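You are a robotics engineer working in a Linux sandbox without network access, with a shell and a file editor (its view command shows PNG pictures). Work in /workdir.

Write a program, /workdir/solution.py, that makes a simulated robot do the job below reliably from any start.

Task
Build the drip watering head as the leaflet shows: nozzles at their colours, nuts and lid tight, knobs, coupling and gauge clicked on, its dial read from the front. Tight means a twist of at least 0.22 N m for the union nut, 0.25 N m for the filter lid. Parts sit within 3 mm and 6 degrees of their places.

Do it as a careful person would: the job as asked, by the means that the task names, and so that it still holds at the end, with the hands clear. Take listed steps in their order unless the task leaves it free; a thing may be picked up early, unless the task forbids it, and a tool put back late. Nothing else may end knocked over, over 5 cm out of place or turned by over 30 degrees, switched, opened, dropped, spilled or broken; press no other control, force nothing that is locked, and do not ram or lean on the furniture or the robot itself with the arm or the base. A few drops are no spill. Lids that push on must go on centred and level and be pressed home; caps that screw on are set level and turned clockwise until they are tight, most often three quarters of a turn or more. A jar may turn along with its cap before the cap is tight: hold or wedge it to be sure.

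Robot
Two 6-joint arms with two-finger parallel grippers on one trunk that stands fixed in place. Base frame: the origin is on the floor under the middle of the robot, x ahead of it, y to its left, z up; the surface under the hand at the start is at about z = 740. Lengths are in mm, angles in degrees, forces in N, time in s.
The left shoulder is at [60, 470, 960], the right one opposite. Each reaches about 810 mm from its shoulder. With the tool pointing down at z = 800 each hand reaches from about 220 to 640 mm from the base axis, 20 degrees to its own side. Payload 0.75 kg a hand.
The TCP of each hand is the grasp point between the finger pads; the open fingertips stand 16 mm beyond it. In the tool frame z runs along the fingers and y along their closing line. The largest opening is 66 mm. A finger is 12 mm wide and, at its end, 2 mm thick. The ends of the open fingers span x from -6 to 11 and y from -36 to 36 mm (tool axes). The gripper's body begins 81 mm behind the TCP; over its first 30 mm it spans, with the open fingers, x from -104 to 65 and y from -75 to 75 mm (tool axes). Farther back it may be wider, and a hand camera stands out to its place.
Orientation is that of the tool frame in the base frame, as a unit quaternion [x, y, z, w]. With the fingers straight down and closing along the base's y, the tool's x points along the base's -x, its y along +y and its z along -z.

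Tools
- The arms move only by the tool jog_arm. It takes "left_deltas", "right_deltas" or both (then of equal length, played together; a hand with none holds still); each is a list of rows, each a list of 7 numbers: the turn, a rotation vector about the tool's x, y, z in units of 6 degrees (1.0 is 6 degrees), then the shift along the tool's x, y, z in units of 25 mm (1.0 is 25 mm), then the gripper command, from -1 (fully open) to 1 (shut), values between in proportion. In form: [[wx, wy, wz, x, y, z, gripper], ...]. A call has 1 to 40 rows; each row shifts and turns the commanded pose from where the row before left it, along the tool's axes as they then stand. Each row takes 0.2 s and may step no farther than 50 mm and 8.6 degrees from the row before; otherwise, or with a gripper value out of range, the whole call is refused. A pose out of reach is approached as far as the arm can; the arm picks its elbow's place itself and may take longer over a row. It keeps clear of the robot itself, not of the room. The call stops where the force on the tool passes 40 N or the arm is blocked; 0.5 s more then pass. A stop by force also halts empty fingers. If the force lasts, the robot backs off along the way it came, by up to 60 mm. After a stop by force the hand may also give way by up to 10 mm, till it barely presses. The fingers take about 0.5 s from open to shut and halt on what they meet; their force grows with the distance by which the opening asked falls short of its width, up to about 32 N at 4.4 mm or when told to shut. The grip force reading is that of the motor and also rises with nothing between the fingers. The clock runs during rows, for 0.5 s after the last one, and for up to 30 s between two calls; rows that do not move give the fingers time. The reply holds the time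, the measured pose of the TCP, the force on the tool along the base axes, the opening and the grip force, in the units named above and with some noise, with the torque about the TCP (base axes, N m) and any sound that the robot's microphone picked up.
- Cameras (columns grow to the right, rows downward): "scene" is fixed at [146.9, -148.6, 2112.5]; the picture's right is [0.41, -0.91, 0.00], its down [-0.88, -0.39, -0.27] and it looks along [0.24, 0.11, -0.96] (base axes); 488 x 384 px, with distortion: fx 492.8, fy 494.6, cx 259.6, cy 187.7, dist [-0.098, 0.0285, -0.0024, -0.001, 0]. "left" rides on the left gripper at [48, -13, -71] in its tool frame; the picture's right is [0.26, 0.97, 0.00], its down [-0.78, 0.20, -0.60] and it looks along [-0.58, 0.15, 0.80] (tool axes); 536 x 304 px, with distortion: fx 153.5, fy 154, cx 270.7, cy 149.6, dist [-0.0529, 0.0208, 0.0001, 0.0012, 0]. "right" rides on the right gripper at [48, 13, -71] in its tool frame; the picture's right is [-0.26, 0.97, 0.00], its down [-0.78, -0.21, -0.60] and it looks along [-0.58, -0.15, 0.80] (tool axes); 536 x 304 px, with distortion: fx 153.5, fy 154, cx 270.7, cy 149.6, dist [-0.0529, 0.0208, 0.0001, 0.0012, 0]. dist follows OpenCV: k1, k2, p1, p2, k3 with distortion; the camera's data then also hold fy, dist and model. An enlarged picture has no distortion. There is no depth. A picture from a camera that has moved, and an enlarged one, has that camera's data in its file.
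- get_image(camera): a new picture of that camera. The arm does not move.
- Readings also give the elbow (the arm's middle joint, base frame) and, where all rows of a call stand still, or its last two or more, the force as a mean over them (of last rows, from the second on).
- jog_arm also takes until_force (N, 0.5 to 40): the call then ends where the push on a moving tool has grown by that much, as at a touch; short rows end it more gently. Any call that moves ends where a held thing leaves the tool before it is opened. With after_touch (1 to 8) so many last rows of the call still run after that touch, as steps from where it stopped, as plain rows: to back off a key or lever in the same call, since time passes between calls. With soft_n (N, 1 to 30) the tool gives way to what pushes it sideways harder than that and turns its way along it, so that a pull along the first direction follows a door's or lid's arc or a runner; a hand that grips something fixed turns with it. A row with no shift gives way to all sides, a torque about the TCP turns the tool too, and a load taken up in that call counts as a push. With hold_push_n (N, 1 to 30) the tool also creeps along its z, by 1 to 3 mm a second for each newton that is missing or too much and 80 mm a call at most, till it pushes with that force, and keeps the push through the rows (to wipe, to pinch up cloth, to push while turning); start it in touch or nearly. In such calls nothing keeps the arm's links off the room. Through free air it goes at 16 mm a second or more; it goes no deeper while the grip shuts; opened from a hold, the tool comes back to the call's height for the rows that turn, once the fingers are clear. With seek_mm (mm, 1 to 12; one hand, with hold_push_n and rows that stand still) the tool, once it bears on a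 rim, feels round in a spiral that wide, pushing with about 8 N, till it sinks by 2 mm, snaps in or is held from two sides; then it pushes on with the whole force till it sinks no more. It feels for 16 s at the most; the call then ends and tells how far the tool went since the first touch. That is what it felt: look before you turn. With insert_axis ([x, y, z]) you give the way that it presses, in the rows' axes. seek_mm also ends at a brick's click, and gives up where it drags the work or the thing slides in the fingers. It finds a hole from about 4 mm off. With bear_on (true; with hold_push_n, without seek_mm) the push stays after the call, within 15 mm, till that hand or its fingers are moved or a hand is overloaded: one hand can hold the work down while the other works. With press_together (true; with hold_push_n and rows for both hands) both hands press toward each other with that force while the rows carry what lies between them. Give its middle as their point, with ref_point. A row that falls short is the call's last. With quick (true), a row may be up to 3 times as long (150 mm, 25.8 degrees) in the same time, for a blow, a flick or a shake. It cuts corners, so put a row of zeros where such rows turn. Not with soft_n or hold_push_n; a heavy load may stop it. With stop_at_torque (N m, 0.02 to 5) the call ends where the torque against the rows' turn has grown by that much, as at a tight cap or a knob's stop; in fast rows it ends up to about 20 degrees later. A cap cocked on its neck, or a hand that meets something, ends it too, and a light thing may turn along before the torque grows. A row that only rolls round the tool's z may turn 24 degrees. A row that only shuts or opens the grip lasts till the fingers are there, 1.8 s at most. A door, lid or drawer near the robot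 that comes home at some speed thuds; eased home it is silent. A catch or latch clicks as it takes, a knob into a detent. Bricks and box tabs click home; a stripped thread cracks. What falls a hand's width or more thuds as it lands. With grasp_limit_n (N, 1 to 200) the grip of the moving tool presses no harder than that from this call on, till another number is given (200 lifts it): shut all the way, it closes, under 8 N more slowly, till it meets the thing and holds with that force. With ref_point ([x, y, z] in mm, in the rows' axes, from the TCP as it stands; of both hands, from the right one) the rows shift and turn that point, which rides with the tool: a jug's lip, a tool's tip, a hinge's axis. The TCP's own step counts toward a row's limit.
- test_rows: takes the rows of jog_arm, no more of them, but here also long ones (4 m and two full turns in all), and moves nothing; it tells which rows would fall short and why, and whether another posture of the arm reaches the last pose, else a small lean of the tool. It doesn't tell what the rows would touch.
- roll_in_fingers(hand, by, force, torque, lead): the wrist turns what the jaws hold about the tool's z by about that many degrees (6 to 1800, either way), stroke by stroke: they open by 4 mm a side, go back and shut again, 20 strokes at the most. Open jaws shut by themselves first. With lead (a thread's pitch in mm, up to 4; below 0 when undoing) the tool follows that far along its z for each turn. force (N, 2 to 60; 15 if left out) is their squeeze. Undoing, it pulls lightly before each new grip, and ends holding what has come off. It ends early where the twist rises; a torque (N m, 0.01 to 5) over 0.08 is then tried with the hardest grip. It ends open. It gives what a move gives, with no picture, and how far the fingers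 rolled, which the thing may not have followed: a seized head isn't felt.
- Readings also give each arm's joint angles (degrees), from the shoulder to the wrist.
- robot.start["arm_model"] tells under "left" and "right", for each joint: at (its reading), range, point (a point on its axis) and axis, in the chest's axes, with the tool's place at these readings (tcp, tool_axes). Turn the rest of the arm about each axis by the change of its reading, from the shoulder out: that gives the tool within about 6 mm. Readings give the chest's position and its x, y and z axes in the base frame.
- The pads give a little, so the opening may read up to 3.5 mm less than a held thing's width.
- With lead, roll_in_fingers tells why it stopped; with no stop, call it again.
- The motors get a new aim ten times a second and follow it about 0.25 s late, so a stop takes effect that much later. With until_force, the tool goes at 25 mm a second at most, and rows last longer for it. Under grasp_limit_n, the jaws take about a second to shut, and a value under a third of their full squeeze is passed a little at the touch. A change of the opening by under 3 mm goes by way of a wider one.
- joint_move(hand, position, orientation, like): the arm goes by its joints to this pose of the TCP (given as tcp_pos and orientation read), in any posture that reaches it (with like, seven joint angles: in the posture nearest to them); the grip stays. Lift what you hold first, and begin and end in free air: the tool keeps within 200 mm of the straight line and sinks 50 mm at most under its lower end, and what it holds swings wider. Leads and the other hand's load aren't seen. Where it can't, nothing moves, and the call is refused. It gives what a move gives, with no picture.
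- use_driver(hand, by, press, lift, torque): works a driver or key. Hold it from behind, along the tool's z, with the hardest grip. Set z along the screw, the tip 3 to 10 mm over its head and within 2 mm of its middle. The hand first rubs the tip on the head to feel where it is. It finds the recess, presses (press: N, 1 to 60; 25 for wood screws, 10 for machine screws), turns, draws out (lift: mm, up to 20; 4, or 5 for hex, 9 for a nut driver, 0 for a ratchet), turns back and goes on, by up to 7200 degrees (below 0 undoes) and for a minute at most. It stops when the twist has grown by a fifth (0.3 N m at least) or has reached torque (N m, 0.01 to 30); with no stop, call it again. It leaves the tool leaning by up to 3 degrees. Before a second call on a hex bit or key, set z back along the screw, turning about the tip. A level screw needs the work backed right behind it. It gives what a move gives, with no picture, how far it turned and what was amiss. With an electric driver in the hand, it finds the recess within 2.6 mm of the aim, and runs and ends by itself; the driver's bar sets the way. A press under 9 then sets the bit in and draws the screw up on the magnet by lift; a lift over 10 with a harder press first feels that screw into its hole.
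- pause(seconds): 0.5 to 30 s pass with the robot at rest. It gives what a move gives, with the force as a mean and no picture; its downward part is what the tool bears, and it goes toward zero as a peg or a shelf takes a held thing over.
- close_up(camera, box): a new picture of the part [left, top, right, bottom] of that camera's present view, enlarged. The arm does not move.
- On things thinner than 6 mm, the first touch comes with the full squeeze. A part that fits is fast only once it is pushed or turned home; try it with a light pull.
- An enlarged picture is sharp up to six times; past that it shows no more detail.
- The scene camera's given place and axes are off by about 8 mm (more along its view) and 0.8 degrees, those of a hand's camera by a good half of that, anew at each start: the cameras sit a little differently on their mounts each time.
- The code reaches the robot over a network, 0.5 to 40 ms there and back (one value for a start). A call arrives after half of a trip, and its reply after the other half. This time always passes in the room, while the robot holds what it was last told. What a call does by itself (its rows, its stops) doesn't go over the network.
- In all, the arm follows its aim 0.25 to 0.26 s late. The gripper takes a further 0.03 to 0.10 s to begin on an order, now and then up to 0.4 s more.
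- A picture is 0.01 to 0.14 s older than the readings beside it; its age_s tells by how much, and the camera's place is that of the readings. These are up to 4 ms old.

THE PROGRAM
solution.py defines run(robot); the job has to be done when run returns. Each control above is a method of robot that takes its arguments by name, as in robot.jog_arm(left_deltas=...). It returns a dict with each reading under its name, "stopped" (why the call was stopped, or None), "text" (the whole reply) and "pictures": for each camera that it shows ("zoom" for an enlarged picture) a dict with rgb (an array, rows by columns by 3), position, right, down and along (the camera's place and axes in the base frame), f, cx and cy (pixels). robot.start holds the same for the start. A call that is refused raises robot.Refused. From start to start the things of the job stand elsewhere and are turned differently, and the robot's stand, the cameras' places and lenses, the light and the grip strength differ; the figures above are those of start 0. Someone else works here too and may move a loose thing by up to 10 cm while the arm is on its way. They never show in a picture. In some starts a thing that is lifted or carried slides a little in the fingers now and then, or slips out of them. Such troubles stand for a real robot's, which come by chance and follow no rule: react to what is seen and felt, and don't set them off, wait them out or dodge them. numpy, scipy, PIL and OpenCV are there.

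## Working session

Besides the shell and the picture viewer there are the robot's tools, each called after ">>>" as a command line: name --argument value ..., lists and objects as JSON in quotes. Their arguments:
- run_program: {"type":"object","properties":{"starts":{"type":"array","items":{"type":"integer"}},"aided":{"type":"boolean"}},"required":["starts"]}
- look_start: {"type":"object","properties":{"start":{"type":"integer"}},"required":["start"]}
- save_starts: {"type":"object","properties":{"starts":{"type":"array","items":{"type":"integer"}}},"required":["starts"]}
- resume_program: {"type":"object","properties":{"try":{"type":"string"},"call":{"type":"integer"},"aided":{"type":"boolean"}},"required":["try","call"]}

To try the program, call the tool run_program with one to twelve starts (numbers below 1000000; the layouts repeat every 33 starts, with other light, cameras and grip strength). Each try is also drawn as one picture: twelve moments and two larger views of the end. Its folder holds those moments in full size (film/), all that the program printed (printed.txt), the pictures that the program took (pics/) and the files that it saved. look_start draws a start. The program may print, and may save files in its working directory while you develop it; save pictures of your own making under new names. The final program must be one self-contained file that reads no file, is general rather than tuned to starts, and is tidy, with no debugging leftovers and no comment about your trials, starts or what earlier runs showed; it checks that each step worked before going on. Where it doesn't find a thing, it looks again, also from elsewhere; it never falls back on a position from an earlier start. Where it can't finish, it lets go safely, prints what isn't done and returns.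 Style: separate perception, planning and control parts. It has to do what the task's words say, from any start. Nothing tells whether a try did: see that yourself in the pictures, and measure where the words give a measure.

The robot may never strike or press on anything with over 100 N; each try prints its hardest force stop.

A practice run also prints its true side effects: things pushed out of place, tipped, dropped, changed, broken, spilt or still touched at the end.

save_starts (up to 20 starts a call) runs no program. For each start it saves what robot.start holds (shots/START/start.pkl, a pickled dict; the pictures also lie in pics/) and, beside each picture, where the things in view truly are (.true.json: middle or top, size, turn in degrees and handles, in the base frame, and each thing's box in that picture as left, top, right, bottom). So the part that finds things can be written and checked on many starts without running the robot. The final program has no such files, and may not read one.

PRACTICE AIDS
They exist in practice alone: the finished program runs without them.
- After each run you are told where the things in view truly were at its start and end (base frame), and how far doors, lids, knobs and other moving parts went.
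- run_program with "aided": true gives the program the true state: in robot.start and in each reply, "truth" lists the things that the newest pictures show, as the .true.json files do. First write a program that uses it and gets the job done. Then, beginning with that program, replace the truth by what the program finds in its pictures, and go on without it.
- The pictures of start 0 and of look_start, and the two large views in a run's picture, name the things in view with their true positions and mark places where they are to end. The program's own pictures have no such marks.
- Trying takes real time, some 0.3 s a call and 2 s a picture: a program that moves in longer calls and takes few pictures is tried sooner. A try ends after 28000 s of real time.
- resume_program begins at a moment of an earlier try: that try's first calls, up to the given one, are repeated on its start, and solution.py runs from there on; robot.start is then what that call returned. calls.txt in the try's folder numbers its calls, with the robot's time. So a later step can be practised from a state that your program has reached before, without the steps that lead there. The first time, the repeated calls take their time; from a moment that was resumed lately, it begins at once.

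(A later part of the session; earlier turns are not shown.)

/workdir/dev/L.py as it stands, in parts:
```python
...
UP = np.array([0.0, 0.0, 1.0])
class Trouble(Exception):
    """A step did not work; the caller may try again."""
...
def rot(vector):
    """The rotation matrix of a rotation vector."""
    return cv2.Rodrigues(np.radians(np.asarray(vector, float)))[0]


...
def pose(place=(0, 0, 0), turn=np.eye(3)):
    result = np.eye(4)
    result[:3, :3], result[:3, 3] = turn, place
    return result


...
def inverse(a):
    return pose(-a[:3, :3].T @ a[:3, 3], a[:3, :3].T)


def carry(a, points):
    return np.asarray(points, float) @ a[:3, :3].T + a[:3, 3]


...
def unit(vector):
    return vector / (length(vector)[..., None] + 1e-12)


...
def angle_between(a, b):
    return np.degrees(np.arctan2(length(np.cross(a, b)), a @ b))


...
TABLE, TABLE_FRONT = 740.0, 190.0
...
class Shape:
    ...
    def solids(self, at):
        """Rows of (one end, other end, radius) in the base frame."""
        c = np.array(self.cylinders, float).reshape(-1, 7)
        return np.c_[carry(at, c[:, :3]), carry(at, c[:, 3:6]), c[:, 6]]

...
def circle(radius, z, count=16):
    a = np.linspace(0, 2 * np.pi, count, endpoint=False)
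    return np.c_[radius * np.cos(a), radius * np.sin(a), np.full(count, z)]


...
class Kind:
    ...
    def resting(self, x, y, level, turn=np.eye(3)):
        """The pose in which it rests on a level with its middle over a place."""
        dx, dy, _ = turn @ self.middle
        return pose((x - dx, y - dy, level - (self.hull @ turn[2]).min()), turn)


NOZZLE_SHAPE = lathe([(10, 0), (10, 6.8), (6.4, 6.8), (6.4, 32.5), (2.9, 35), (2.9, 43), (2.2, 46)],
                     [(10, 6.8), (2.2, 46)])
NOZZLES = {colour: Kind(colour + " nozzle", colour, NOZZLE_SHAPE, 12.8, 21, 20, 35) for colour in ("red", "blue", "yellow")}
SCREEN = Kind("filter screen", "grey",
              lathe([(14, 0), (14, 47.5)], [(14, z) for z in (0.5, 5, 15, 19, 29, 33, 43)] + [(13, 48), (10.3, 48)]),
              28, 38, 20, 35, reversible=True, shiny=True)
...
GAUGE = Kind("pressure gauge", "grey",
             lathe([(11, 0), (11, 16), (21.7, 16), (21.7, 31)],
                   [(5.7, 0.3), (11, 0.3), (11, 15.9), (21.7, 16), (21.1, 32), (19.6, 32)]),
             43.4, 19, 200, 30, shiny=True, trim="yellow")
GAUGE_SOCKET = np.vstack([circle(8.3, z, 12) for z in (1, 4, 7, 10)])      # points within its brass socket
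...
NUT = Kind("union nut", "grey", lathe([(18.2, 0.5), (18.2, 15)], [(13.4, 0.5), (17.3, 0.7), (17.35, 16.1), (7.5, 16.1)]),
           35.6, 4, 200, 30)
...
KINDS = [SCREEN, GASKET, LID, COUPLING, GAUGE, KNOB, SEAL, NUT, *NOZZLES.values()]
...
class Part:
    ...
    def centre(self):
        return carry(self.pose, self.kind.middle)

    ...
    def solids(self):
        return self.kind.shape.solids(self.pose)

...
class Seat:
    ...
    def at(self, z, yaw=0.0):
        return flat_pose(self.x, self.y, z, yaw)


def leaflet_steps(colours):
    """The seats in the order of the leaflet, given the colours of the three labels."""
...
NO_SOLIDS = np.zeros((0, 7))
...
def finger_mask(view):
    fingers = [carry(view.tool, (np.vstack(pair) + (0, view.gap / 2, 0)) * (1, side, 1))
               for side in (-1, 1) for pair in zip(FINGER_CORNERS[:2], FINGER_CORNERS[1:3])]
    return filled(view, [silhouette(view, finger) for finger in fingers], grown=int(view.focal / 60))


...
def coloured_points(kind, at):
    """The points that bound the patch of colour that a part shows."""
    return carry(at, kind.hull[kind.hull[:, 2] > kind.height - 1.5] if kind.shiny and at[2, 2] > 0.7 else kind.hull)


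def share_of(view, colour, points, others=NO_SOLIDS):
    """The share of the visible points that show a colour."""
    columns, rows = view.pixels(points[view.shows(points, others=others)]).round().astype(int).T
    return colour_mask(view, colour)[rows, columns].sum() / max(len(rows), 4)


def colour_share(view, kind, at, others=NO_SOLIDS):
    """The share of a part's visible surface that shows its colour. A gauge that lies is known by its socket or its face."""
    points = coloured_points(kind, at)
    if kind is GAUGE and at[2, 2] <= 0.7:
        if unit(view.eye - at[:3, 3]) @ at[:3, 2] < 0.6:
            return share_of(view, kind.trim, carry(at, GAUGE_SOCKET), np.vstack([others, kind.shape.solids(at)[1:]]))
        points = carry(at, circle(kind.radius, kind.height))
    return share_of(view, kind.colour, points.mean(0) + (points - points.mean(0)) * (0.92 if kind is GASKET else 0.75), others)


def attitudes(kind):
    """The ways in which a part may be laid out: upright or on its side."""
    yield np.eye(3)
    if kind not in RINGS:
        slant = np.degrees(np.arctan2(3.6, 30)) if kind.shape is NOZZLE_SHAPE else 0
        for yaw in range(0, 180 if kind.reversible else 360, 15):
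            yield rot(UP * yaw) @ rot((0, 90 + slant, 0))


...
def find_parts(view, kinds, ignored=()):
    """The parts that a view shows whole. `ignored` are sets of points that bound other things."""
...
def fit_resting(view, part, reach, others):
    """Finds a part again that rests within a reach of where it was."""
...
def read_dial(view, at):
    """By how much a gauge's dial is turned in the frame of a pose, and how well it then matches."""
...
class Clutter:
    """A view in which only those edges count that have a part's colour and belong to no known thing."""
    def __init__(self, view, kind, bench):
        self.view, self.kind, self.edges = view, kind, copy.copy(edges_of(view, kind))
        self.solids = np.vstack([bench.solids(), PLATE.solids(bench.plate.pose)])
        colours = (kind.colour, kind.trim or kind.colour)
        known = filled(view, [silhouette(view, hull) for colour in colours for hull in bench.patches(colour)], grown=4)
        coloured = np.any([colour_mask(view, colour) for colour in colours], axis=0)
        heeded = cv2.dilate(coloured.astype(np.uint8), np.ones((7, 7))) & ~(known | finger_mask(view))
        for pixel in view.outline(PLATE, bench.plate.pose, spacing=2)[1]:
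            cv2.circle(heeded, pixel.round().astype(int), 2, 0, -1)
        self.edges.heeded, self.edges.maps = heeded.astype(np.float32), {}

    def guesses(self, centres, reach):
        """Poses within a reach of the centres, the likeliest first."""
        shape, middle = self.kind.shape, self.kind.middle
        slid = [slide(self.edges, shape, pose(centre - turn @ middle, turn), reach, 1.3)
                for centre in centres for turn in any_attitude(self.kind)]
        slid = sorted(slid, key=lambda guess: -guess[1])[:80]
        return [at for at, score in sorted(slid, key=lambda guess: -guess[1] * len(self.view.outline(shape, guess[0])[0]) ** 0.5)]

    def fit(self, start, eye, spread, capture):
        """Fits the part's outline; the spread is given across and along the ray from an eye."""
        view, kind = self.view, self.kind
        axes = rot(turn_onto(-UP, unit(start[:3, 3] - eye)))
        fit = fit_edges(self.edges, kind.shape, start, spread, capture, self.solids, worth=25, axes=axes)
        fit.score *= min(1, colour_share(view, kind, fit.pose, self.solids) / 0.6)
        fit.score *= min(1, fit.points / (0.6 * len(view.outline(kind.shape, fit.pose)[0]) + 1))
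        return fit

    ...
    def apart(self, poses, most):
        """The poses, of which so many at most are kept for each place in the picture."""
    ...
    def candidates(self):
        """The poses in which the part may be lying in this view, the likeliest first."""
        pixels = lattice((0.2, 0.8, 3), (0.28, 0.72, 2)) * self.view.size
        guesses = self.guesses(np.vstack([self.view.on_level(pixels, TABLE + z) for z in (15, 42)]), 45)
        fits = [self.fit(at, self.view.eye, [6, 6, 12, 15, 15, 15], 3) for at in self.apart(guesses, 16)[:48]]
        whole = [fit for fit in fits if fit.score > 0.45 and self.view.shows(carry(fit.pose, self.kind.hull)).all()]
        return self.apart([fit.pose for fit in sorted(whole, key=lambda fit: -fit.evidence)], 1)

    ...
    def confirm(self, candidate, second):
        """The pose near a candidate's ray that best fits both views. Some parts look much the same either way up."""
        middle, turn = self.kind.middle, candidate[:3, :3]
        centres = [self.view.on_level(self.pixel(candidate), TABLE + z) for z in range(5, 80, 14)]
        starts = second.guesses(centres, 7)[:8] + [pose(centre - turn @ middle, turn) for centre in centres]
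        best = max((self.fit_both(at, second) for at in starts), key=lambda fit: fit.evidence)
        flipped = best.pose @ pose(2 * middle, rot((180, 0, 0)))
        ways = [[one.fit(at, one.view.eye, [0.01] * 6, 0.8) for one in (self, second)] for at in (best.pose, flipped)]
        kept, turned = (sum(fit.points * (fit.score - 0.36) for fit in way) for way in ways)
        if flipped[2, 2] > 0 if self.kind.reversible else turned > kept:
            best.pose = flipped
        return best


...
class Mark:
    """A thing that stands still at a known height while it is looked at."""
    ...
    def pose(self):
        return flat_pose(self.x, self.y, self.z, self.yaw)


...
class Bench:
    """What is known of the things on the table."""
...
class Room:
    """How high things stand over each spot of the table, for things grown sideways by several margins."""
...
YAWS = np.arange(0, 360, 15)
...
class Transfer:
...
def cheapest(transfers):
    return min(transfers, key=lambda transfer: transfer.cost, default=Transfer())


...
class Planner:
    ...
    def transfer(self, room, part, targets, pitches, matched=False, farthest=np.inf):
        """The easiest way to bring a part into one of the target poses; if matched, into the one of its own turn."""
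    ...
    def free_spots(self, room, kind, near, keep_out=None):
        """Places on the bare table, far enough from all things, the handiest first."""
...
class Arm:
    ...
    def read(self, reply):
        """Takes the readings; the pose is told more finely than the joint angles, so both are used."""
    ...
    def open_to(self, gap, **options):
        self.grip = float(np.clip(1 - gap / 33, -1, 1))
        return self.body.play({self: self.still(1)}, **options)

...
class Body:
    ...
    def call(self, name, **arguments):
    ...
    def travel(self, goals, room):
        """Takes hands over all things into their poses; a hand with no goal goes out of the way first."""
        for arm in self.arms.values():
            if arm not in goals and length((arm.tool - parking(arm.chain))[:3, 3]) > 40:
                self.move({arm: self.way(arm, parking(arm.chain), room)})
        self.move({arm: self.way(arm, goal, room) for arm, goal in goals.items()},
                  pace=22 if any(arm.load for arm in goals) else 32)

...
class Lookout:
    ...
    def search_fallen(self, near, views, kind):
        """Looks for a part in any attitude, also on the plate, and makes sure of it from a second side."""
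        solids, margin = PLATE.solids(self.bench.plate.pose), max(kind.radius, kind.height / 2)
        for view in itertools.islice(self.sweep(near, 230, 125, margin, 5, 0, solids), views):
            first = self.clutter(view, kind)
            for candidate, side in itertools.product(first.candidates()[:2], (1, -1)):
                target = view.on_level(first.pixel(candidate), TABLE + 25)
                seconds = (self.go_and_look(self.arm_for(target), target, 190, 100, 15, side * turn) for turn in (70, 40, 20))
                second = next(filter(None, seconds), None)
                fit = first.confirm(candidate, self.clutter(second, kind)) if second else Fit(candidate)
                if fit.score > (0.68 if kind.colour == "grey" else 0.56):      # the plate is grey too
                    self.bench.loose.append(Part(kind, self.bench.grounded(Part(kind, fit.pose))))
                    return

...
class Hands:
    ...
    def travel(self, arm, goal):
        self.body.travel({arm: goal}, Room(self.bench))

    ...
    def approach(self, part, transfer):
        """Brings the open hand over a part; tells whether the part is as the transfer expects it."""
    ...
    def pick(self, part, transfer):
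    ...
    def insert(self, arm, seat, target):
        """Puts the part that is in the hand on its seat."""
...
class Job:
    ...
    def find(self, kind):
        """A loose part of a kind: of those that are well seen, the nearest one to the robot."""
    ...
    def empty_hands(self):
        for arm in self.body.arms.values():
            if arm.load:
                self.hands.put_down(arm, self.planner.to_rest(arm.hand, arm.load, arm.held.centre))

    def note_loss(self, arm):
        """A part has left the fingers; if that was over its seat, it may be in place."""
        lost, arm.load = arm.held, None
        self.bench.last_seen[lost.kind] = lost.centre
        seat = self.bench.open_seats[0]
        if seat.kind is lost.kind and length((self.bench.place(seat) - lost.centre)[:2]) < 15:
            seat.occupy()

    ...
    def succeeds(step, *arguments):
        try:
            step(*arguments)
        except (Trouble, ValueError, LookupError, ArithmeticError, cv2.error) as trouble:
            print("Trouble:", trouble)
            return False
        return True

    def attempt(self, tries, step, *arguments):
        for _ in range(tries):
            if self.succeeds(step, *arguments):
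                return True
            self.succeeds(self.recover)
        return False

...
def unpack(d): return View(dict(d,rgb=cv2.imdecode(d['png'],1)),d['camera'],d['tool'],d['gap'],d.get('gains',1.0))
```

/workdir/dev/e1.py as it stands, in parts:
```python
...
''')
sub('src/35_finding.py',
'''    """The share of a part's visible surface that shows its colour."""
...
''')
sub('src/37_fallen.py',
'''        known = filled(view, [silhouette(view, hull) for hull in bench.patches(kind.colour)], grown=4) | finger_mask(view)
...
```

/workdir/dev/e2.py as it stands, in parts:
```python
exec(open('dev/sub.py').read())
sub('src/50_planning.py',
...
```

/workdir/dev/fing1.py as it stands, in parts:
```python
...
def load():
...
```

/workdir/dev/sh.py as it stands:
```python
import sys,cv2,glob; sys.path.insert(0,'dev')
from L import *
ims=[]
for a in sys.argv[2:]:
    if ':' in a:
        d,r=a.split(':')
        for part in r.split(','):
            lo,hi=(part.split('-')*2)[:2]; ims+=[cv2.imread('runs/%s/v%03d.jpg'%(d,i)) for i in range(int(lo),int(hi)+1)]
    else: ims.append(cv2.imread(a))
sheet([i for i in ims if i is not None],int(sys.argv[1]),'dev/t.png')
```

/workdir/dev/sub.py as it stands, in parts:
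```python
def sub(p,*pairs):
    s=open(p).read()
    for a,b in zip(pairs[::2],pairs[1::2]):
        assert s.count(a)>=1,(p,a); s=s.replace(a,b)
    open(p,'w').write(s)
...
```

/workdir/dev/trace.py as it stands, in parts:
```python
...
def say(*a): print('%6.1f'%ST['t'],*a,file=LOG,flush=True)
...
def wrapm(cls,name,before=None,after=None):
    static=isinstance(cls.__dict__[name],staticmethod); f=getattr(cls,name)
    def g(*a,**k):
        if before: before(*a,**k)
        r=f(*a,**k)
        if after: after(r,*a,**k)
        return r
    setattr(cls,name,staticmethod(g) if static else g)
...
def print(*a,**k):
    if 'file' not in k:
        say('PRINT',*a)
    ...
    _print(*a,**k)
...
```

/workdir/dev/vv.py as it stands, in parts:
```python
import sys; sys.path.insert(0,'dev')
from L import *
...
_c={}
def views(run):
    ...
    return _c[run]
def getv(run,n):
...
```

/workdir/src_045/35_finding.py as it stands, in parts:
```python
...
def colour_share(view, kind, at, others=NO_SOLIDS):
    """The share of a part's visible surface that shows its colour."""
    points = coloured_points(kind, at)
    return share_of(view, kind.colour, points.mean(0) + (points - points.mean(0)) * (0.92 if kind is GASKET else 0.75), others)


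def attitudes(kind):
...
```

```bash
cd /workdir && cp dev/final_045.py solution.py && cmp solution.py runs/045_start365/solution.py && echo "restored = run 045"; for s in 1 2 3 4; do echo "#### $s"; grep -n -m1 -A14 DROPPED runs/047_start$s/log.txt | cut -c1-190; echo "fallen views: $(grep -c 'fallen?' runs/047_start$s/log.txt)  confirms: $(grep -c FALLEN runs/047_start$s/log.txt)"; grep FALLEN runs/047_start$s/log.txt | sort -k3 -n -r | head -5 | cut -c1-100; done
```

```text
restored = run 045
#### 1
54: 191.0 DROPPED 0 95 [ 240. -124.  779.]
55- 202.9 TRUTH dropped []
56- 206.1   fallen? pressure gauge [[232, -129, 751]] v37
57- 215.6   FALLEN 0.53 358 [ 246. -127.  757.] tilt 50 v38
58- 224.7   FALLEN 0.52 396 [ 245. -127.  756.] tilt 56 v39
59- 230.3   fallen? pressure gauge [[235, -126, 730]] v40
60- 239.9   FALLEN 0.63 346 [ 246. -127.  758.] tilt 54 v41
61- 249.1   FALLEN 0.47 367 [ 247. -126.  748.] tilt 61 v42
62- 254.8   fallen? pressure gauge [] v43
63- 261.0   fallen? pressure gauge [] v44
64- 267.2   fallen? pressure gauge [] v45
65- 273.4   fallen? pressure gauge [] v46
66- 280.7   fallen? pressure gauge [] v47
67- 287.6   fallen? pressure gauge [] v48
68- 293.8   fallen? pressure gauge [] v49
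fallen views: 200  confirms: 42
2383.0   FALLEN 0.66 367 [735. 146. 769.] tilt 34 v351
 239.9   FALLEN 0.63 346 [ 246. -127.  758.] tilt 54 v41
2556.7   FALLEN 0.60 405 [736. 231. 755.] tilt 41 v373
2279.6   FALLEN 0.60 370 [724.  12. 759.] tilt 33 v337
1265.9   FALLEN 0.60 336 [737. 200. 745.] tilt 41 v187
#### 2
52: 180.6 DROPPED 0 100 [ 241. -128.  782.]
53- 190.3 TRUTH dropped []
54- 193.4   fallen? pressure gauge [[236, -142, 750]] v36
55- 203.2   FALLEN 0.55 361 [ 248. -143.  757.] tilt 58 v37
56- 212.4   FALLEN 0.45 397 [ 249. -145.  751.] tilt 61 v38
57- 218.3   fallen? pressure gauge [[238, -140, 736]] v39
58- 228.2   FALLEN 0.56 341 [ 248. -143.  758.] tilt 57 v40
59- 237.2   FALLEN 0.46 367 [ 252. -144.  746.] tilt 59 v41
60- 242.8   fallen? pressure gauge [] v42
61- 249.1   fallen? pressure gauge [] v43
62- 256.1   fallen? pressure gauge [] v44
63- 262.7   fallen? pressure gauge [] v45
64- 268.8   fallen? pressure gauge [] v46
65- 274.9   fallen? pressure gauge [] v47
66- 281.8   fallen? pressure gauge [] v48
fallen views: 200  confirms: 82
1313.8   FALLEN 0.68 572 [614. -49. 805.] tilt 34 v192
2774.2   FALLEN 0.63 451 [685. 128. 765.] tilt 42 v393
2522.5   FALLEN 0.63 322 [697.  -4. 748.] tilt 29 v361
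1099.2   FALLEN 0.63 481 [625. -34. 796.] tilt 33 v166
1139.4   FALLEN 0.60 527 [600.  -6. 801.] tilt 29 v171
#### 3
52: 174.2 DROPPED 0 100 [ 335. -216.  782.]
53- 184.5 TRUTH dropped []
54- 187.3   fallen? pressure gauge [] v35
55- 193.0   fallen? pressure gauge [] v36
56- 199.7   fallen? pressure gauge [] v37
57- 205.4   fallen? pressure gauge [] v38
58- 211.8   fallen? pressure gauge [[330, -230, 748], [322, -203, 739]] v39
59- 220.9   FALLEN 0.22 352 [ 322. -221.  747.] tilt 66 v40
60- 230.1   FALLEN 0.42 290 [ 322. -222.  755.] tilt 55 v41
61- 238.9   FALLEN 0.13 297 [ 315. -207.  758.] tilt 26 v42
62- 248.1   FALLEN 0.45 288 [ 316. -208.  755.] tilt 17 v43
63- 253.8   fallen? pressure gauge [] v44
64- 260.5   fallen? pressure gauge [] v45
65- 267.4   fallen? pressure gauge [] v46
66- 274.0   fallen? pressure gauge [] v47
fallen views: 226  confirms: 44
 898.0   FALLEN 0.85 337 [621.  33. 797.] tilt 31 v153
2923.0   FALLEN 0.84 334 [627.  37. 796.] tilt 32 v499
1591.8   FALLEN 0.79 360 [623.  28. 800.] tilt 32 v267
2281.9   FALLEN 0.69 374 [633.   4. 786.] tilt 29 v385
2219.9   FALLEN 0.67 339 [664.  40. 775.] tilt 32 v377
#### 4
50: 160.9 DROPPED 0 100 [ 241. -128.  782.]
51- 170.5 TRUTH dropped []
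52- 173.7   fallen? pressure gauge [[236, -139, 749]] v35
53- 182.4   FALLEN 0.62 375 [ 248. -136.  759.] tilt 57 v36
54- 191.7   FALLEN 0.46 387 [ 250. -137.  751.] tilt 58 v37
55- 197.8   fallen? pressure gauge [[239, -135, 731]] v38
56- 206.6   FALLEN 0.58 358 [ 248. -136.  758.] tilt 57 v39
57- 216.0   FALLEN 0.20 421 [ 240. -127.  760.] tilt 69 v40
58- 222.1   fallen? pressure gauge [] v41
59- 228.6   fallen? pressure gauge [] v42
60- 234.8   fallen? pressure gauge [] v43
61- 241.4   fallen? pressure gauge [] v44
62- 247.7   fallen? pressure gauge [] v45
63- 253.6   fallen? pressure gauge [] v46
64- 260.2   fallen? pressure gauge [] v47
fallen views: 230  confirms: 78
1933.8   FALLEN 0.76 237 [566.  10. 748.] tilt 45 v296
2780.6   FALLEN 0.74 406 [628. -67. 797.] tilt 37 v426
1254.4   FALLEN 0.70 576 [609. -74. 811.] tilt 36 v187
3508.6   FALLEN 0.69 443 [604.  14. 793.] tilt 32 v547
2706.6   FALLEN 0.67 480 [594.  13. 800.] tilt 30 v416
```

```bash
cd /workdir && python3 dev/sh.py 4 047_start1:37-39,41 047_start2:36-38,40 047_start3:39-41,153 047_start4:35-37,296 && python3 -c "
import cv2; im=cv2.imread('dev/t.png'); cv2.imwrite('dev/t.png',cv2.resize(im,None,fx=.8,fy=.8,interpolation=cv2.INTER_AREA))"; ls runs/047_start1 | grep -v "^v[0-9]"
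```

```text
calls.txt
film
film.png
log.txt
pics
printed.txt
solution.py
views.pkl
```

View /workdir/dev/t.png

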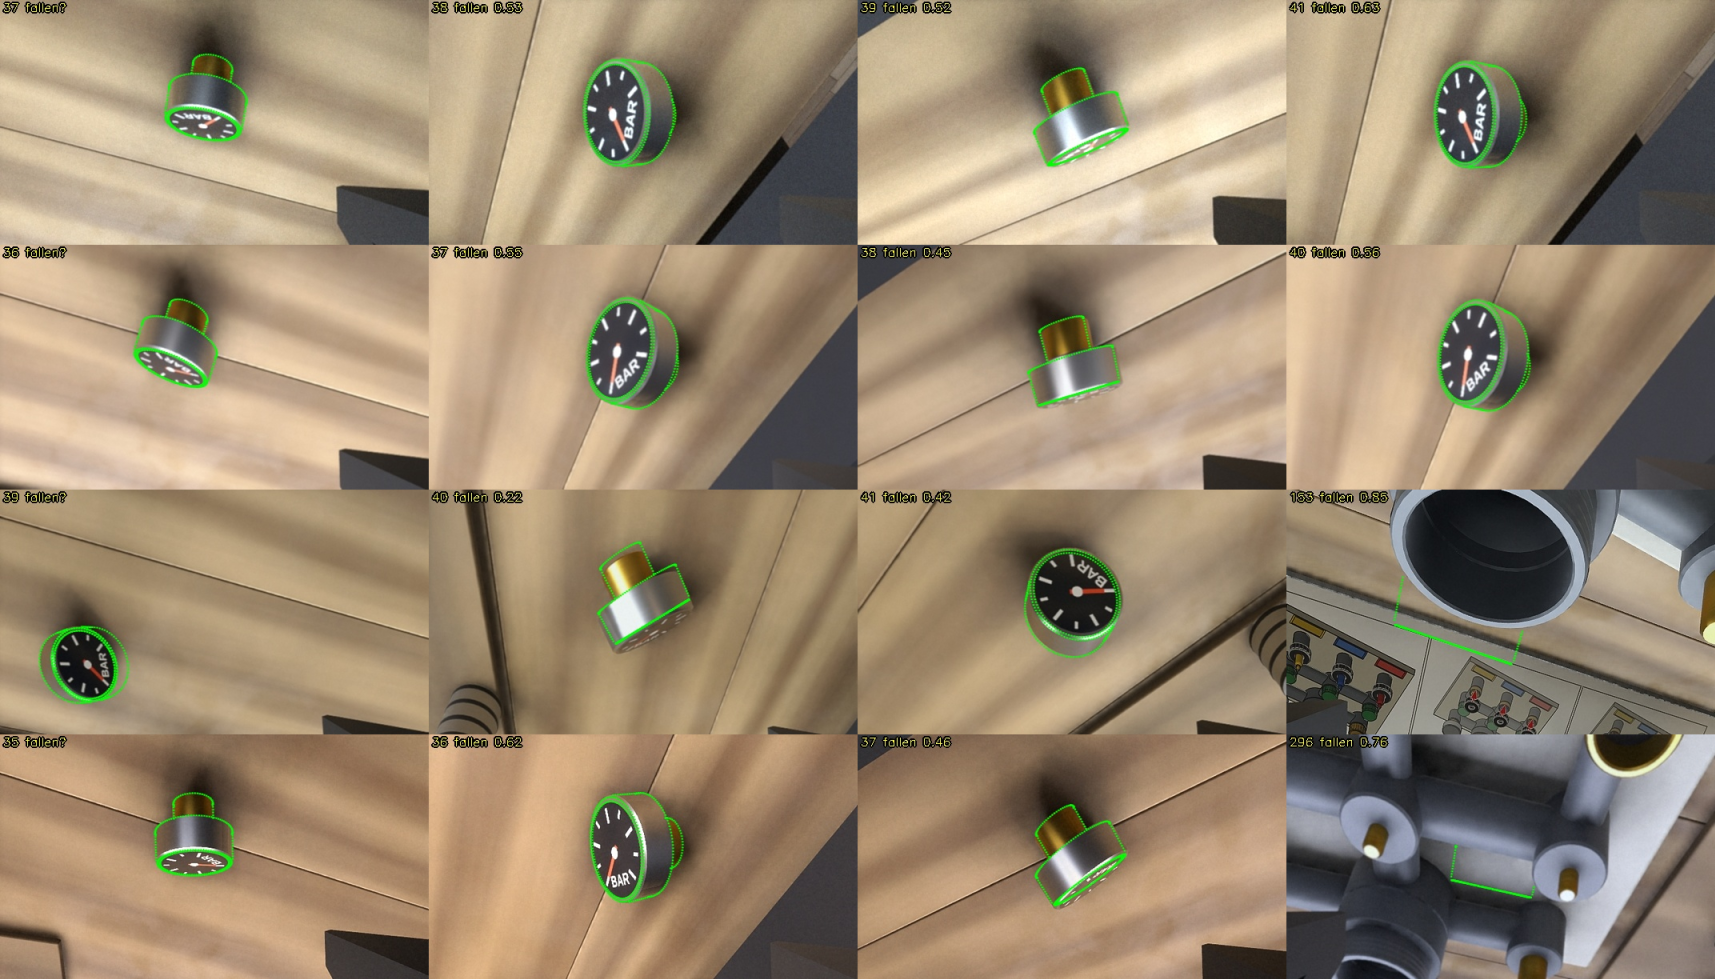

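```bash
cd /workdir && export OMP_NUM_THREADS=1 OPENBLAS_NUM_THREADS=1; cat > dev/h3.py <<'E'
import sys; sys.path.insert(0,'dev')
from vv import *
for s in sys.argv[1:]:
    V=views('047_start'+s); rows=[]
    for i,d in enumerate(V):
        if not d['tag'].startswith('fallen ') or float(d['tag'].split()[1])<0.35: continue
        v=unpack(d); at,o=d['things'][0]; face=unit(v.eye-carry(at,UP*32))@at[:3,2]
        sock=share_of(v,'yellow',carry(at,GAUGE_SOCKET),np.vstack([o,GAUGE.shape.solids(at)[1:]]))
        rows.append((i+1,float(d['tag'].split()[1]),face,read_dial(v,at)[1],sock))
    for r in rows:
        if r[0]<46: print(s,'TRUE v%d score %.2f face %.2f dial %.2f socket %.2f'%r)
    F=np.array([r for r in rows if r[0]>=46]); print(s,'false n',len(F),'dial max (face>.3)',F[F[:,2]>.3,3].max(initial=0).round(2),'socket top',np.sort(F[:,4])[::-1][:4],flush=True)
E
(timeout 100 python3 dev/h3.py 1 2 > /tmp/a.txt & timeout 100 python3 dev/h3.py 3 4 > /tmp/b.txt; wait); cat /tmp/a.txt /tmp/b.txt
```

```text
1 TRUE v38 score 0.53 face 0.71 dial 0.66 socket 0.00
1 TRUE v39 score 0.52 face 0.11 dial 0.13 socket 1.00
1 TRUE v41 score 0.63 face 0.65 dial 0.78 socket 0.00
1 TRUE v42 score 0.47 face 0.03 dial 0.13 socket 1.00
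1 false n 22 dial max (face>.3) 0.0 socket top [0. 0. 0. 0.]
2 TRUE v37 score 0.55 face 0.68 dial 0.74 socket 0.00
2 TRUE v38 score 0.45 face 0.00 dial 0.11 socket 1.00
2 TRUE v40 score 0.56 face 0.67 dial 0.77 socket 0.00
2 TRUE v41 score 0.46 face 0.04 dial 0.14 socket 1.00
2 false n 46 dial max (face>.3) 0.76 socket top [1. 1. 1. 1.]
3 TRUE v41 score 0.42 face 0.82 dial 0.36 socket 0.00
3 TRUE v43 score 0.45 face 0.86 dial 0.22 socket 0.00
3 false n 14 dial max (face>.3) 0.0 socket top [0. 0. 0. 0.]
4 TRUE v36 score 0.62 face 0.55 dial 0.77 socket 0.75
4 TRUE v37 score 0.46 face 0.10 dial 0.17 socket 1.00
4 TRUE v39 score 0.58 face 0.54 dial 0.76 socket 1.00
4 false n 45 dial max (face>.3) 0.77 socket top [1. 1. 1. 1.]
```

```bash
cd /workdir && export OMP_NUM_THREADS=1 OPENBLAS_NUM_THREADS=1; cat > dev/e3.py <<'E'
exec(open('dev/sub.py').read())
sub('src/35_finding.py',
'''    """The share of a part's visible surface that shows its colour. A gauge that lies is known by its socket or its face."""
    points = coloured_points(kind, at)
    if kind is GAUGE and at[2, 2] <= 0.7:
        if unit(view.eye - at[:3, 3]) @ at[:3, 2] < 0.6:
            return share_of(view, kind.trim, carry(at, GAUGE_SOCKET), np.vstack([others, kind.shape.solids(at)[1:]]))
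        points = carry(at, circle(kind.radius, kind.height))
''','''    """The share of a part's visible surface that shows its colour."""
    if kind is GAUGE and at[2, 2] < 0.7:
        return gauge_marks(view, at, others)
    points = coloured_points(kind, at)
''',
'''def colour_share(view, kind, at''','''def gauge_marks(view, at, others):
    """How well a gauge shows its dial or, from the side and from behind, its brass socket."""
    facing, body = unit(view.eye - carry(at, UP * GAUGE.height)) @ at[:3, 2], GAUGE.shape.solids(at)[1:]
    socket = share_of(view, GAUGE.trim, carry(at, GAUGE_SOCKET), np.vstack([others, body])) if facing < 0.6 else 0
    return max(socket, read_dial(view, at)[1] if facing > 0.35 else 0)


def colour_share(view, kind, at''',
'''        slant = np.degrees(np.arctan2(3.6, 30)) if kind.shape is NOZZLE_SHAPE else 0
''','''        slant = np.degrees(np.arctan(3.6 / 30 if kind.shape is NOZZLE_SHAPE else -10.7 / 16 if kind is GAUGE else 0))
''')
sub('src/37_fallen.py',
'''        fit.score *= min(1, colour_share(view, kind, fit.pose, self.solids) / 0.6)
''','''        marks = gauge_marks(view, fit.pose, self.solids) if kind is GAUGE else colour_share(view, kind, fit.pose, self.solids)
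        fit.score *= min(1, marks / 0.6)
''',
'''        fits = [self.fit(at, self.view.eye, [6, 6, 12, 15, 15, 15], 3) for at in self.apart(guesses, 16)[:48]]
        whole = [fit for fit in fits if fit.score > 0.45 and''','''        starts = self.apart(guesses, 16)[:48] if self.kind is GAUGE else self.apart(guesses, 5)[:20]
        fits = [self.fit(at, self.view.eye, [6, 6, 12, 15, 15, 15], 3) for at in starts]
        whole = [fit for fit in fits if fit.score > 0.45 and''',
'''        starts = second.guesses(centres, 7)[:8] + [pose(centre - turn @ middle, turn) for centre in centres]
''','''        starts = second.guesses(centres, 13)[:16] if self.kind is GAUGE else second.guesses(centres, 7)[:8]
        starts += [pose(centre - turn @ middle, turn) for centre in centres]
''')
sub('src/70_lookout.py',
'''                if fit.score > (0.68 if kind.colour == "grey" else 0.56):      # the plate is grey too
''','''                if fit.score > (0.44 if kind is GAUGE else 0.68 if kind.colour == "grey" else 0.56):    # the plate is grey too
''')
E
python3 dev/e3.py && cat src/*.py dev/dbg.py > dev/L.py
cat > dev/h4.py <<'E'
import sys; sys.path.insert(0,'dev')
from vv import *
PL={'1':(435,94,166),'2':(541,46,-97),'3':(506,44,-96),'4':(532,-44,-89)}
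JOBS={'a':[('1',37,(38,39)),('3',39,(40,41)),('3',152,(153,)),('4',295,(296,))],'b':[('2',36,(37,38)),('4',35,(36,37)),('2',191,(192,)),('4',186,(187,))]}
for s,a,bs in JOBS[sys.argv[1]]:
    run='047_start'+s
    while not views(run)[a-1]['tag'].startswith('fallen?'): a-=1
    x,y,yaw=PL[s]; bench=Bench(plate=Mark(x,y,TABLE,yaw+90),seats=leaflet_steps(list(NOZZLES)))
    A=Clutter(getv(run,a)[0],GAUGE,bench); t=time.time(); cs=A.candidates()
    print(s,a,'cands',['%s t%.0f %.2f'%(carry(c,GAUGE.middle).round(),angle_between(c[:3,2],UP),A.fit(c,A.view.eye,[.01]*6,.8).score) for c in cs],'%.0fs'%(time.time()-t),flush=True)
    for b in bs if cs else ():
        t=time.time(); v=getv(run,b)[0]; f=A.confirm(cs[0],Clutter(v,GAUGE,bench)); p=Part(GAUGE,f.pose)
        print('    ',b,'%.2f'%f.score,p.centre.round(),'tilt %.0f'%angle_between(f.pose[:3,2],UP),'resting %.2f'%fit_resting(v,p,24,NO_SOLIDS).score,'parts',[(q.kind.name,round(float(q.score),2),round(angle_between(q.pose[:3,2],UP))) for q in find_parts(v,KINDS)],'%.0fs'%(time.time()-t),flush=True)
E
(timeout 110 python3 dev/h4.py a > /tmp/a.txt 2>&1 & timeout 110 python3 dev/h4.py b > /tmp/b.txt 2>&1; wait); cat /tmp/a.txt /tmp/b.txt; for s in 2 4; do grep FALLEN runs/047_start$s/log.txt | awk '$3>0.4' | grep -E "tilt (5[0-9]|6[0-9])" | cut -c1-70 | tail -n +5 | head -6; done; grep -m1 READY runs/047_start2/log.txt | cut -c1-140
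```

```text
1 37 cands ['[ 245. -128.  760.] t54 0.52'] 3s
     38 0.53 [ 246. -127.  756.] tilt 50 resting 0.72 parts [] 4s
     39 0.53 [ 245. -127.  755.] tilt 56 resting 0.83 parts [('pressure gauge', 0.5, 54)] 3s
3 39 cands ['[ 323. -220.  757.] t53 0.45'] 4s
     40 0.18 [ 324. -224.  751.] tilt 54 resting 0.79 parts [] 3s
     41 0.30 [ 321. -222.  758.] tilt 57 resting 0.92 parts [] 3s
3 152 cands [] 3s
4 295 cands [] 3s
2 36 cands ['[ 248. -144.  760.] t55 0.47'] 4s
     37 0.52 [ 248. -143.  757.] tilt 58 resting 0.76 parts [] 3s
     38 0.46 [ 249. -143.  752.] tilt 61 resting 0.70 parts [] 3s
4 35 cands ['[ 249. -135.  758.] t56 0.54'] 4s
     36 0.61 [ 248. -137.  759.] tilt 57 resting 0.83 parts [] 4s
     37 0.50 [ 249. -136.  755.] tilt 59 resting 0.59 parts [] 3s
2 188 cands [] 4s
4 183 cands [] 4s
 610.0   FALLEN 0.48 352 [ 248. -143.  756.] tilt 53 v107
 619.2   FALLEN 0.55 401 [ 249. -144.  755.] tilt 58 v108
 634.2   FALLEN 0.55 345 [ 248. -144.  759.] tilt 57 v110
 643.3   FALLEN 0.51 362 [ 252. -144.  745.] tilt 60 v111
1637.0   FALLEN 0.57 365 [ 248. -143.  757.] tilt 57 v228
1645.6   FALLEN 0.44 396 [ 249. -143.  753.] tilt 60 v229
 608.7   FALLEN 0.51 395 [ 249. -136.  755.] tilt 58 v111
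 624.0   FALLEN 0.60 358 [ 248. -136.  758.] tilt 57 v113
 633.0   FALLEN 0.43 363 [ 252. -137.  745.] tilt 63 v114
1282.3   FALLEN 0.61 377 [ 248. -136.  759.] tilt 57 v191
1291.6   FALLEN 0.44 389 [ 250. -137.  751.] tilt 58 v192
1305.8   FALLEN 0.60 355 [ 248. -136.  758.] tilt 57 v194
 116.3 READY Mark(x=np.float64(542.910483032813), y=np.float64(47.733322052174806), z=740.0, yaw=np.float64(-96.28527494983659)) ['red', 'bl
```

```bash
cd /workdir && export OMP_NUM_THREADS=1 OPENBLAS_NUM_THREADS=1; cat > dev/e4.py <<'E'
exec(open('dev/sub.py').read())
sub('src/37_fallen.py',
'''        heeded = cv2.dilate(coloured.astype(np.uint8), np.ones((7, 7))) & ~(known | finger_mask(view))
''','''        width = 45 if kind is GAUGE else 7      # its wall mirrors the table
        heeded = cv2.dilate(coloured.astype(np.uint8), np.ones((width, width))) & ~(known | finger_mask(view))
''')
E
python3 dev/e4.py && cat src/*.py dev/dbg.py > dev/L.py; sed -i 's/TABLE,yaw+90)/TABLE,yaw)/' dev/h4.py
(timeout 110 python3 dev/h4.py a > /tmp/a.txt 2>&1 & timeout 110 python3 dev/h4.py b > /tmp/b.txt 2>&1; wait); cat /tmp/a.txt /tmp/b.txt
cat > dev/h5.py <<'E'
import sys; sys.path.insert(0,'dev')
from vv import *
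s=sys.argv[1]; x,y,yaw={'3':(506,44,-96),'4':(532,-44,-89)}[s]; run='047_start'+s; bench=Bench(plate=Mark(x,y,TABLE,yaw),seats=leaflet_steps(list(NOZZLES)))
V=views(run); idx=[i for i,d in enumerate(V) if d['tag'].startswith('fallen?') and d['things'] and i>48][:40:3]
for i in idx:
    A=Clutter(getv(run,i+1)[0],GAUGE,bench); cs=A.candidates()
    print(s,i+1,['%s t%.0f %.2f'%(carry(c,GAUGE.middle).round(),angle_between(c[:3,2],UP),A.fit(c,A.view.eye,[.01]*6,.8).score) for c in cs],flush=True)
E
(timeout 60 python3 dev/h5.py 4 > /tmp/a.txt 2>&1 & timeout 60 python3 dev/h1.py > /tmp/b.txt 2>&1; wait); cat /tmp/a.txt /tmp/b.txt
```

```text
1 37 cands ['[ 245. -128.  760.] t54 0.74'] 4s
     38 0.65 [ 246. -127.  756.] tilt 50 resting 0.73 parts [] 3s
     39 0.82 [ 244. -126.  760.] tilt 54 resting 0.83 parts [('pressure gauge', 0.5, 54)] 3s
3 39 cands ['[ 323. -220.  757.] t52 0.76'] 3s
     40 0.76 [ 322. -220.  757.] tilt 55 resting 0.77 parts [] 3s
     41 0.81 [ 321. -220.  758.] tilt 58 resting 0.94 parts [] 3s
3 152 cands [] 3s
4 295 cands ['[535.  50. 789.] t68 0.62'] 3s
     296 0.12 [517.  47. 812.] tilt 63 resting 0.07 parts [] 2s
2 36 cands ['[ 248. -144.  760.] t56 0.66'] 3s
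     37 0.75 [ 248. -143.  758.] tilt 58 resting 0.74 parts [] 3s
     38 0.73 [ 248. -144.  758.] tilt 56 resting 0.72 parts [] 3s
4 35 cands ['[ 249. -136.  758.] t56 0.85'] 3s
     36 0.85 [ 248. -136.  758.] tilt 57 resting 0.86 parts [] 3s
     37 0.85 [ 248. -136.  759.] tilt 55 resting 0.88 parts [] 3s
2 188 cands [] 3s
4 183 cands [] 3s
4 109 ['[ 248. -136.  759.] t56 0.80']
4 139 []
4 156 []
4 178 []
4 193 ['[ 248. -137.  760.] t55 0.83']
4 286 []
4 302 ['[ 246. -133.  762.] t56 0.60']
4 412 []
4 424 []
4 502 ['[ 249. -135.  758.] t56 0.83']
4 544 []
0.775112443778111 [385.67  85.81 748.41] 174.06071564343648
[1.03 1.   1.02]
437 ['[ 331. -225.  750.] t177 0.88'] 2.5s
440 ['[ 337. -219.  759.] t176 0.86'] 2.7s
442 ['[ 326. -233.  752.] t177 0.91'] 2.8s
457 ['[ 334. -226.  758.] t176 0.98'] 2.6s
459 ['[ 337. -218.  759.] t176 0.87'] 2.8s
462 ['[ 326. -234.  752.] t177 0.93'] 2.7s
```

```bash
cd /workdir && cat > dev/e5.py <<'E'
exec(open('dev/sub.py').read())
sub('src/70_lookout.py',
'''                if fit.score > (0.44 if kind is GAUGE else 0.68 if kind.colour == "grey" else 0.56):    # the plate is grey too
''','''                if fit.score > (0.68 if kind in (SCREEN, NUT) else 0.56):       # they are as grey as the plate
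''')
E
grep -q "0.44 if kind is GAUGE" src/70_lookout.py && python3 dev/e5.py; grep -n "as grey as" src/70_lookout.py
cat > dev/ex29.py <<'E'

def _guard(*a,**k):
    if time.time()-ST['t0']>620: raise KeyboardInterrupt('time is up')
wrapm(Body,'call',before=_guard)
def run(robot):
    try:
        job=Job(robot); job.bench.seats=job.bench.seats; job.attempt(3,job.get_ready); seat=job.bench.seats[4]; job.bench.seats=[seat]; b=job.bench
        down=int(os.getcwd().split('start')[-1])%2==0
        def drop(leans,height):
            job.empty_hands()
            for _ in range(4):
                part=job.find(GAUGE); room=Room(b,part); t=Transfer()
                for lean in leans:
                    for x,y,_ in job.planner.free_spots(room,GAUGE,part.centre)[2:4]:
                        T=[GAUGE.resting(x,y,TABLE+height,rot(UP*yaw)@rot((0,w,0))) for yaw in YAWS for w in (lean,-lean)]
                        t=cheapest([t,job.planner.transfer(room,part,T,range(-180,180,5))])
                    if t.cost<np.inf: break
                else: raise Trouble('no drop plan')
                if job.hands.approach(part,t): break
            job.hands.pick(part,t); arm=job.body.arms[t.hand]; job.hands.travel(arm,t.target@inverse(arm.load.pose))
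            job.note_loss(arm); arm.open_to(66); job.body.call('pause',seconds=2); say('DROPPED',lean,t.target[:3,3].round()); job.succeeds(job.withdraw)
        job.attempt(2,drop,(90,80),15)
        if down: job.attempt(2,drop,(160,150,140,130),8)
        ok=job.attempt(5,job.fill,seat); say('RESULT fill',ok,seat.fast); job.attempt(1,job.finish)
    except KeyboardInterrupt: say('TIME UP')
    except BaseException: say(traceback.format_exc()); raise
    finally: pickle.dump(VIEWS,open('views.pkl','wb'))
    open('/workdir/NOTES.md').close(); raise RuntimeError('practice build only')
E
./build.sh dev dev/ex29.py
```

```text
175:                if fit.score > (0.68 if kind in (SCREEN, NUT) else 0.56):       # they are as grey as the plate
2717 solution.py
```

>>> run_program --starts '[3,2]' --aided true

```text
start 3: the program crashed; ended at 260 s after 145 calls; force stops 0; side effects: none; picture: runs/048_start3/film.png
truly, at the start (base frame, mm): manifold plate middle [506.0, 44.0, 779.0], turned -96.0 degrees; rubber seal middle [440.0, 400.0, 757.0], turned -90.0 degrees; red nozzle middle [505.0, 330.0, 771.0], turned -90.0 degrees; rubber seal middle [440.0, 330.0, 757.0], turned -90.0 degrees; blue nozzle middle [505.0, 260.0, 771.0], turned -90.0 degrees; rubber seal middle [440.0, 260.0, 757.0], turned -90.0 degrees; yellow nozzle middle [505.0, 400.0, 771.0], turned -90.0 degrees; filter screen middle [408.0, -143.0, 772.0], turned -26.0 degrees; filter gasket middle [455.0, -260.0, 757.0], turned -90.0 degrees; union nut middle [575.0, 405.0, 756.0], turned -90.0 degrees; valve knob middle [643.0, 400.0, 758.0], turned -90.0 degrees; union nut middle [575.0, 330.0, 756.0], turned -90.0 degrees; valve knob middle [643.0, 330.0,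 758.0], turned -90.0 degrees; union nut middle [575.0, 255.0, 756.0], turned -90.0 degrees; valve knob middle [661.0, 251.0, 758.0], turned 171.0 degrees; filter lid middle [545.0, -170.0, 763.0], turned -90.0 degrees
truly, at the end (base frame, mm): manifold plate middle [506.0, 44.0, 779.0], turned -96.0 degrees; rubber seal middle [440.0, 400.0, 757.0], turned -90.0 degrees; red nozzle middle [505.0, 330.0, 771.0], turned -90.0 degrees; rubber seal middle [440.0, 330.0, 757.0], turned -90.0 degrees; blue nozzle middle [505.0, 260.0, 771.0], turned -90.0 degrees; rubber seal middle [440.0, 260.0, 757.0], turned -90.0 degrees; yellow nozzle middle [505.0, 400.0, 771.0], turned -90.0 degrees; filter screen middle [408.0, -143.0, 772.0], turned -26.0 degrees; filter gasket middle [455.0, -260.0, 757.0], turned -90.0 degrees; union nut middle [575.0, 405.0, 756.0], turned -90.0 degrees; valve knob middle [643.0, 400.0, 758.0], turned -90.0 degrees; union nut middle [575.0, 330.0, 756.0], turned -90.0 degrees; valve knob middle [643.0, 330.0, 758.0], turned -90.0 degrees; union nut middle [575.0, 255.0, 756.0], turned -90.0 degrees; valve knob middle [661.0, 251.0, 758.0], turned 171.0 degrees; filter lid middle [545.0, -170.0, 763.0], turned -90.0 degrees
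Traceback (most recent call last):
  File "solution.py", line 2717, in run
    open('/workdir/NOTES.md').close(); raise RuntimeError('practice build only')
                                       ^^^^^^^^^^^^^^^^^^^^^^^^^^^^^^^^^^^^^^^^^
RuntimeError: practice build only

start 2: the program crashed; ended at 572 s after 317 calls; force stops 0; side effects: none; picture: runs/048_start2/film.png
truly, at the start (base frame, mm): manifold plate middle [541.0, 46.0, 779.0], turned -97.0 degrees; rubber seal middle [440.0, 400.0, 757.0], turned -90.0 degrees; red nozzle middle [505.0, 330.0, 771.0], turned -90.0 degrees; rubber seal middle [440.0, 330.0, 757.0], turned -90.0 degrees; blue nozzle middle [505.0, 260.0, 771.0], turned -90.0 degrees; rubber seal middle [440.0, 260.0, 757.0], turned -90.0 degrees; yellow nozzle middle [505.0, 400.0, 771.0], turned -90.0 degrees; filter screen middle [580.0, -333.0, 772.0], turned 160.0 degrees; filter gasket middle [449.0, -266.0, 757.0], turned -87.0 degrees; union nut middle [574.0, 422.0, 756.0], turned -45.0 degrees; valve knob middle [643.0, 400.0, 758.0], turned -90.0 degrees; union nut middle [571.0, 344.0, 756.0], turned -156.0 degrees; valve knob middle [643.0, 330.0, 758.0], turned -90.0 degrees; union nut middle [575.0, 255.0, 756.0], turned -90.0 degrees; valve knob middle [643.0, 260.0, 758.0], turned -90.0 degrees; filter lid middle [534.0, -171.0, 763.0], turned -87.0 degrees
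truly, at the end (base frame, mm): manifold plate middle [541.0, 46.0, 779.0], turned -97.0 degrees; rubber seal middle [440.0, 400.0, 757.0], turned -90.0 degrees; red nozzle middle [505.0, 330.0, 771.0], turned -90.0 degrees; rubber seal middle [440.0, 330.0, 757.0], turned -90.0 degrees; blue nozzle middle [505.0, 260.0, 771.0], turned -90.0 degrees; rubber seal middle [440.0, 260.0, 757.0], turned -90.0 degrees; yellow nozzle middle [505.0, 400.0, 771.0], turned -90.0 degrees; filter screen middle [580.0, -333.0, 772.0], turned 160.0 degrees; filter gasket middle [449.0, -266.0, 757.0], turned -87.0 degrees; union nut middle [574.0, 422.0, 756.0], turned -45.0 degrees; valve knob middle [643.0, 400.0, 758.0], turned -90.0 degrees; union nut middle [571.0, 344.0, 756.0], turned -156.0 degrees; valve knob middle [643.0, 330.0, 758.0], turned -90.0 degrees; union nut middle [575.0, 255.0, 756.0], turned -90.0 degrees; valve knob middle [643.0, 260.0, 758.0], turned -90.0 degrees; filter lid middle [534.0, -171.0, 763.0], turned -87.0 degrees
Trouble: the pressure gauge cannot be brought to its place
Traceback (most recent call last):
  File "solution.py", line 2717, in run
    open('/workdir/NOTES.md').close(); raise RuntimeError('practice build only')
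                                       ^^^^^^^^^^^^^^^^^^^^^^^^^^^^^^^^^^^^^^^^^
RuntimeError: practice build only
```

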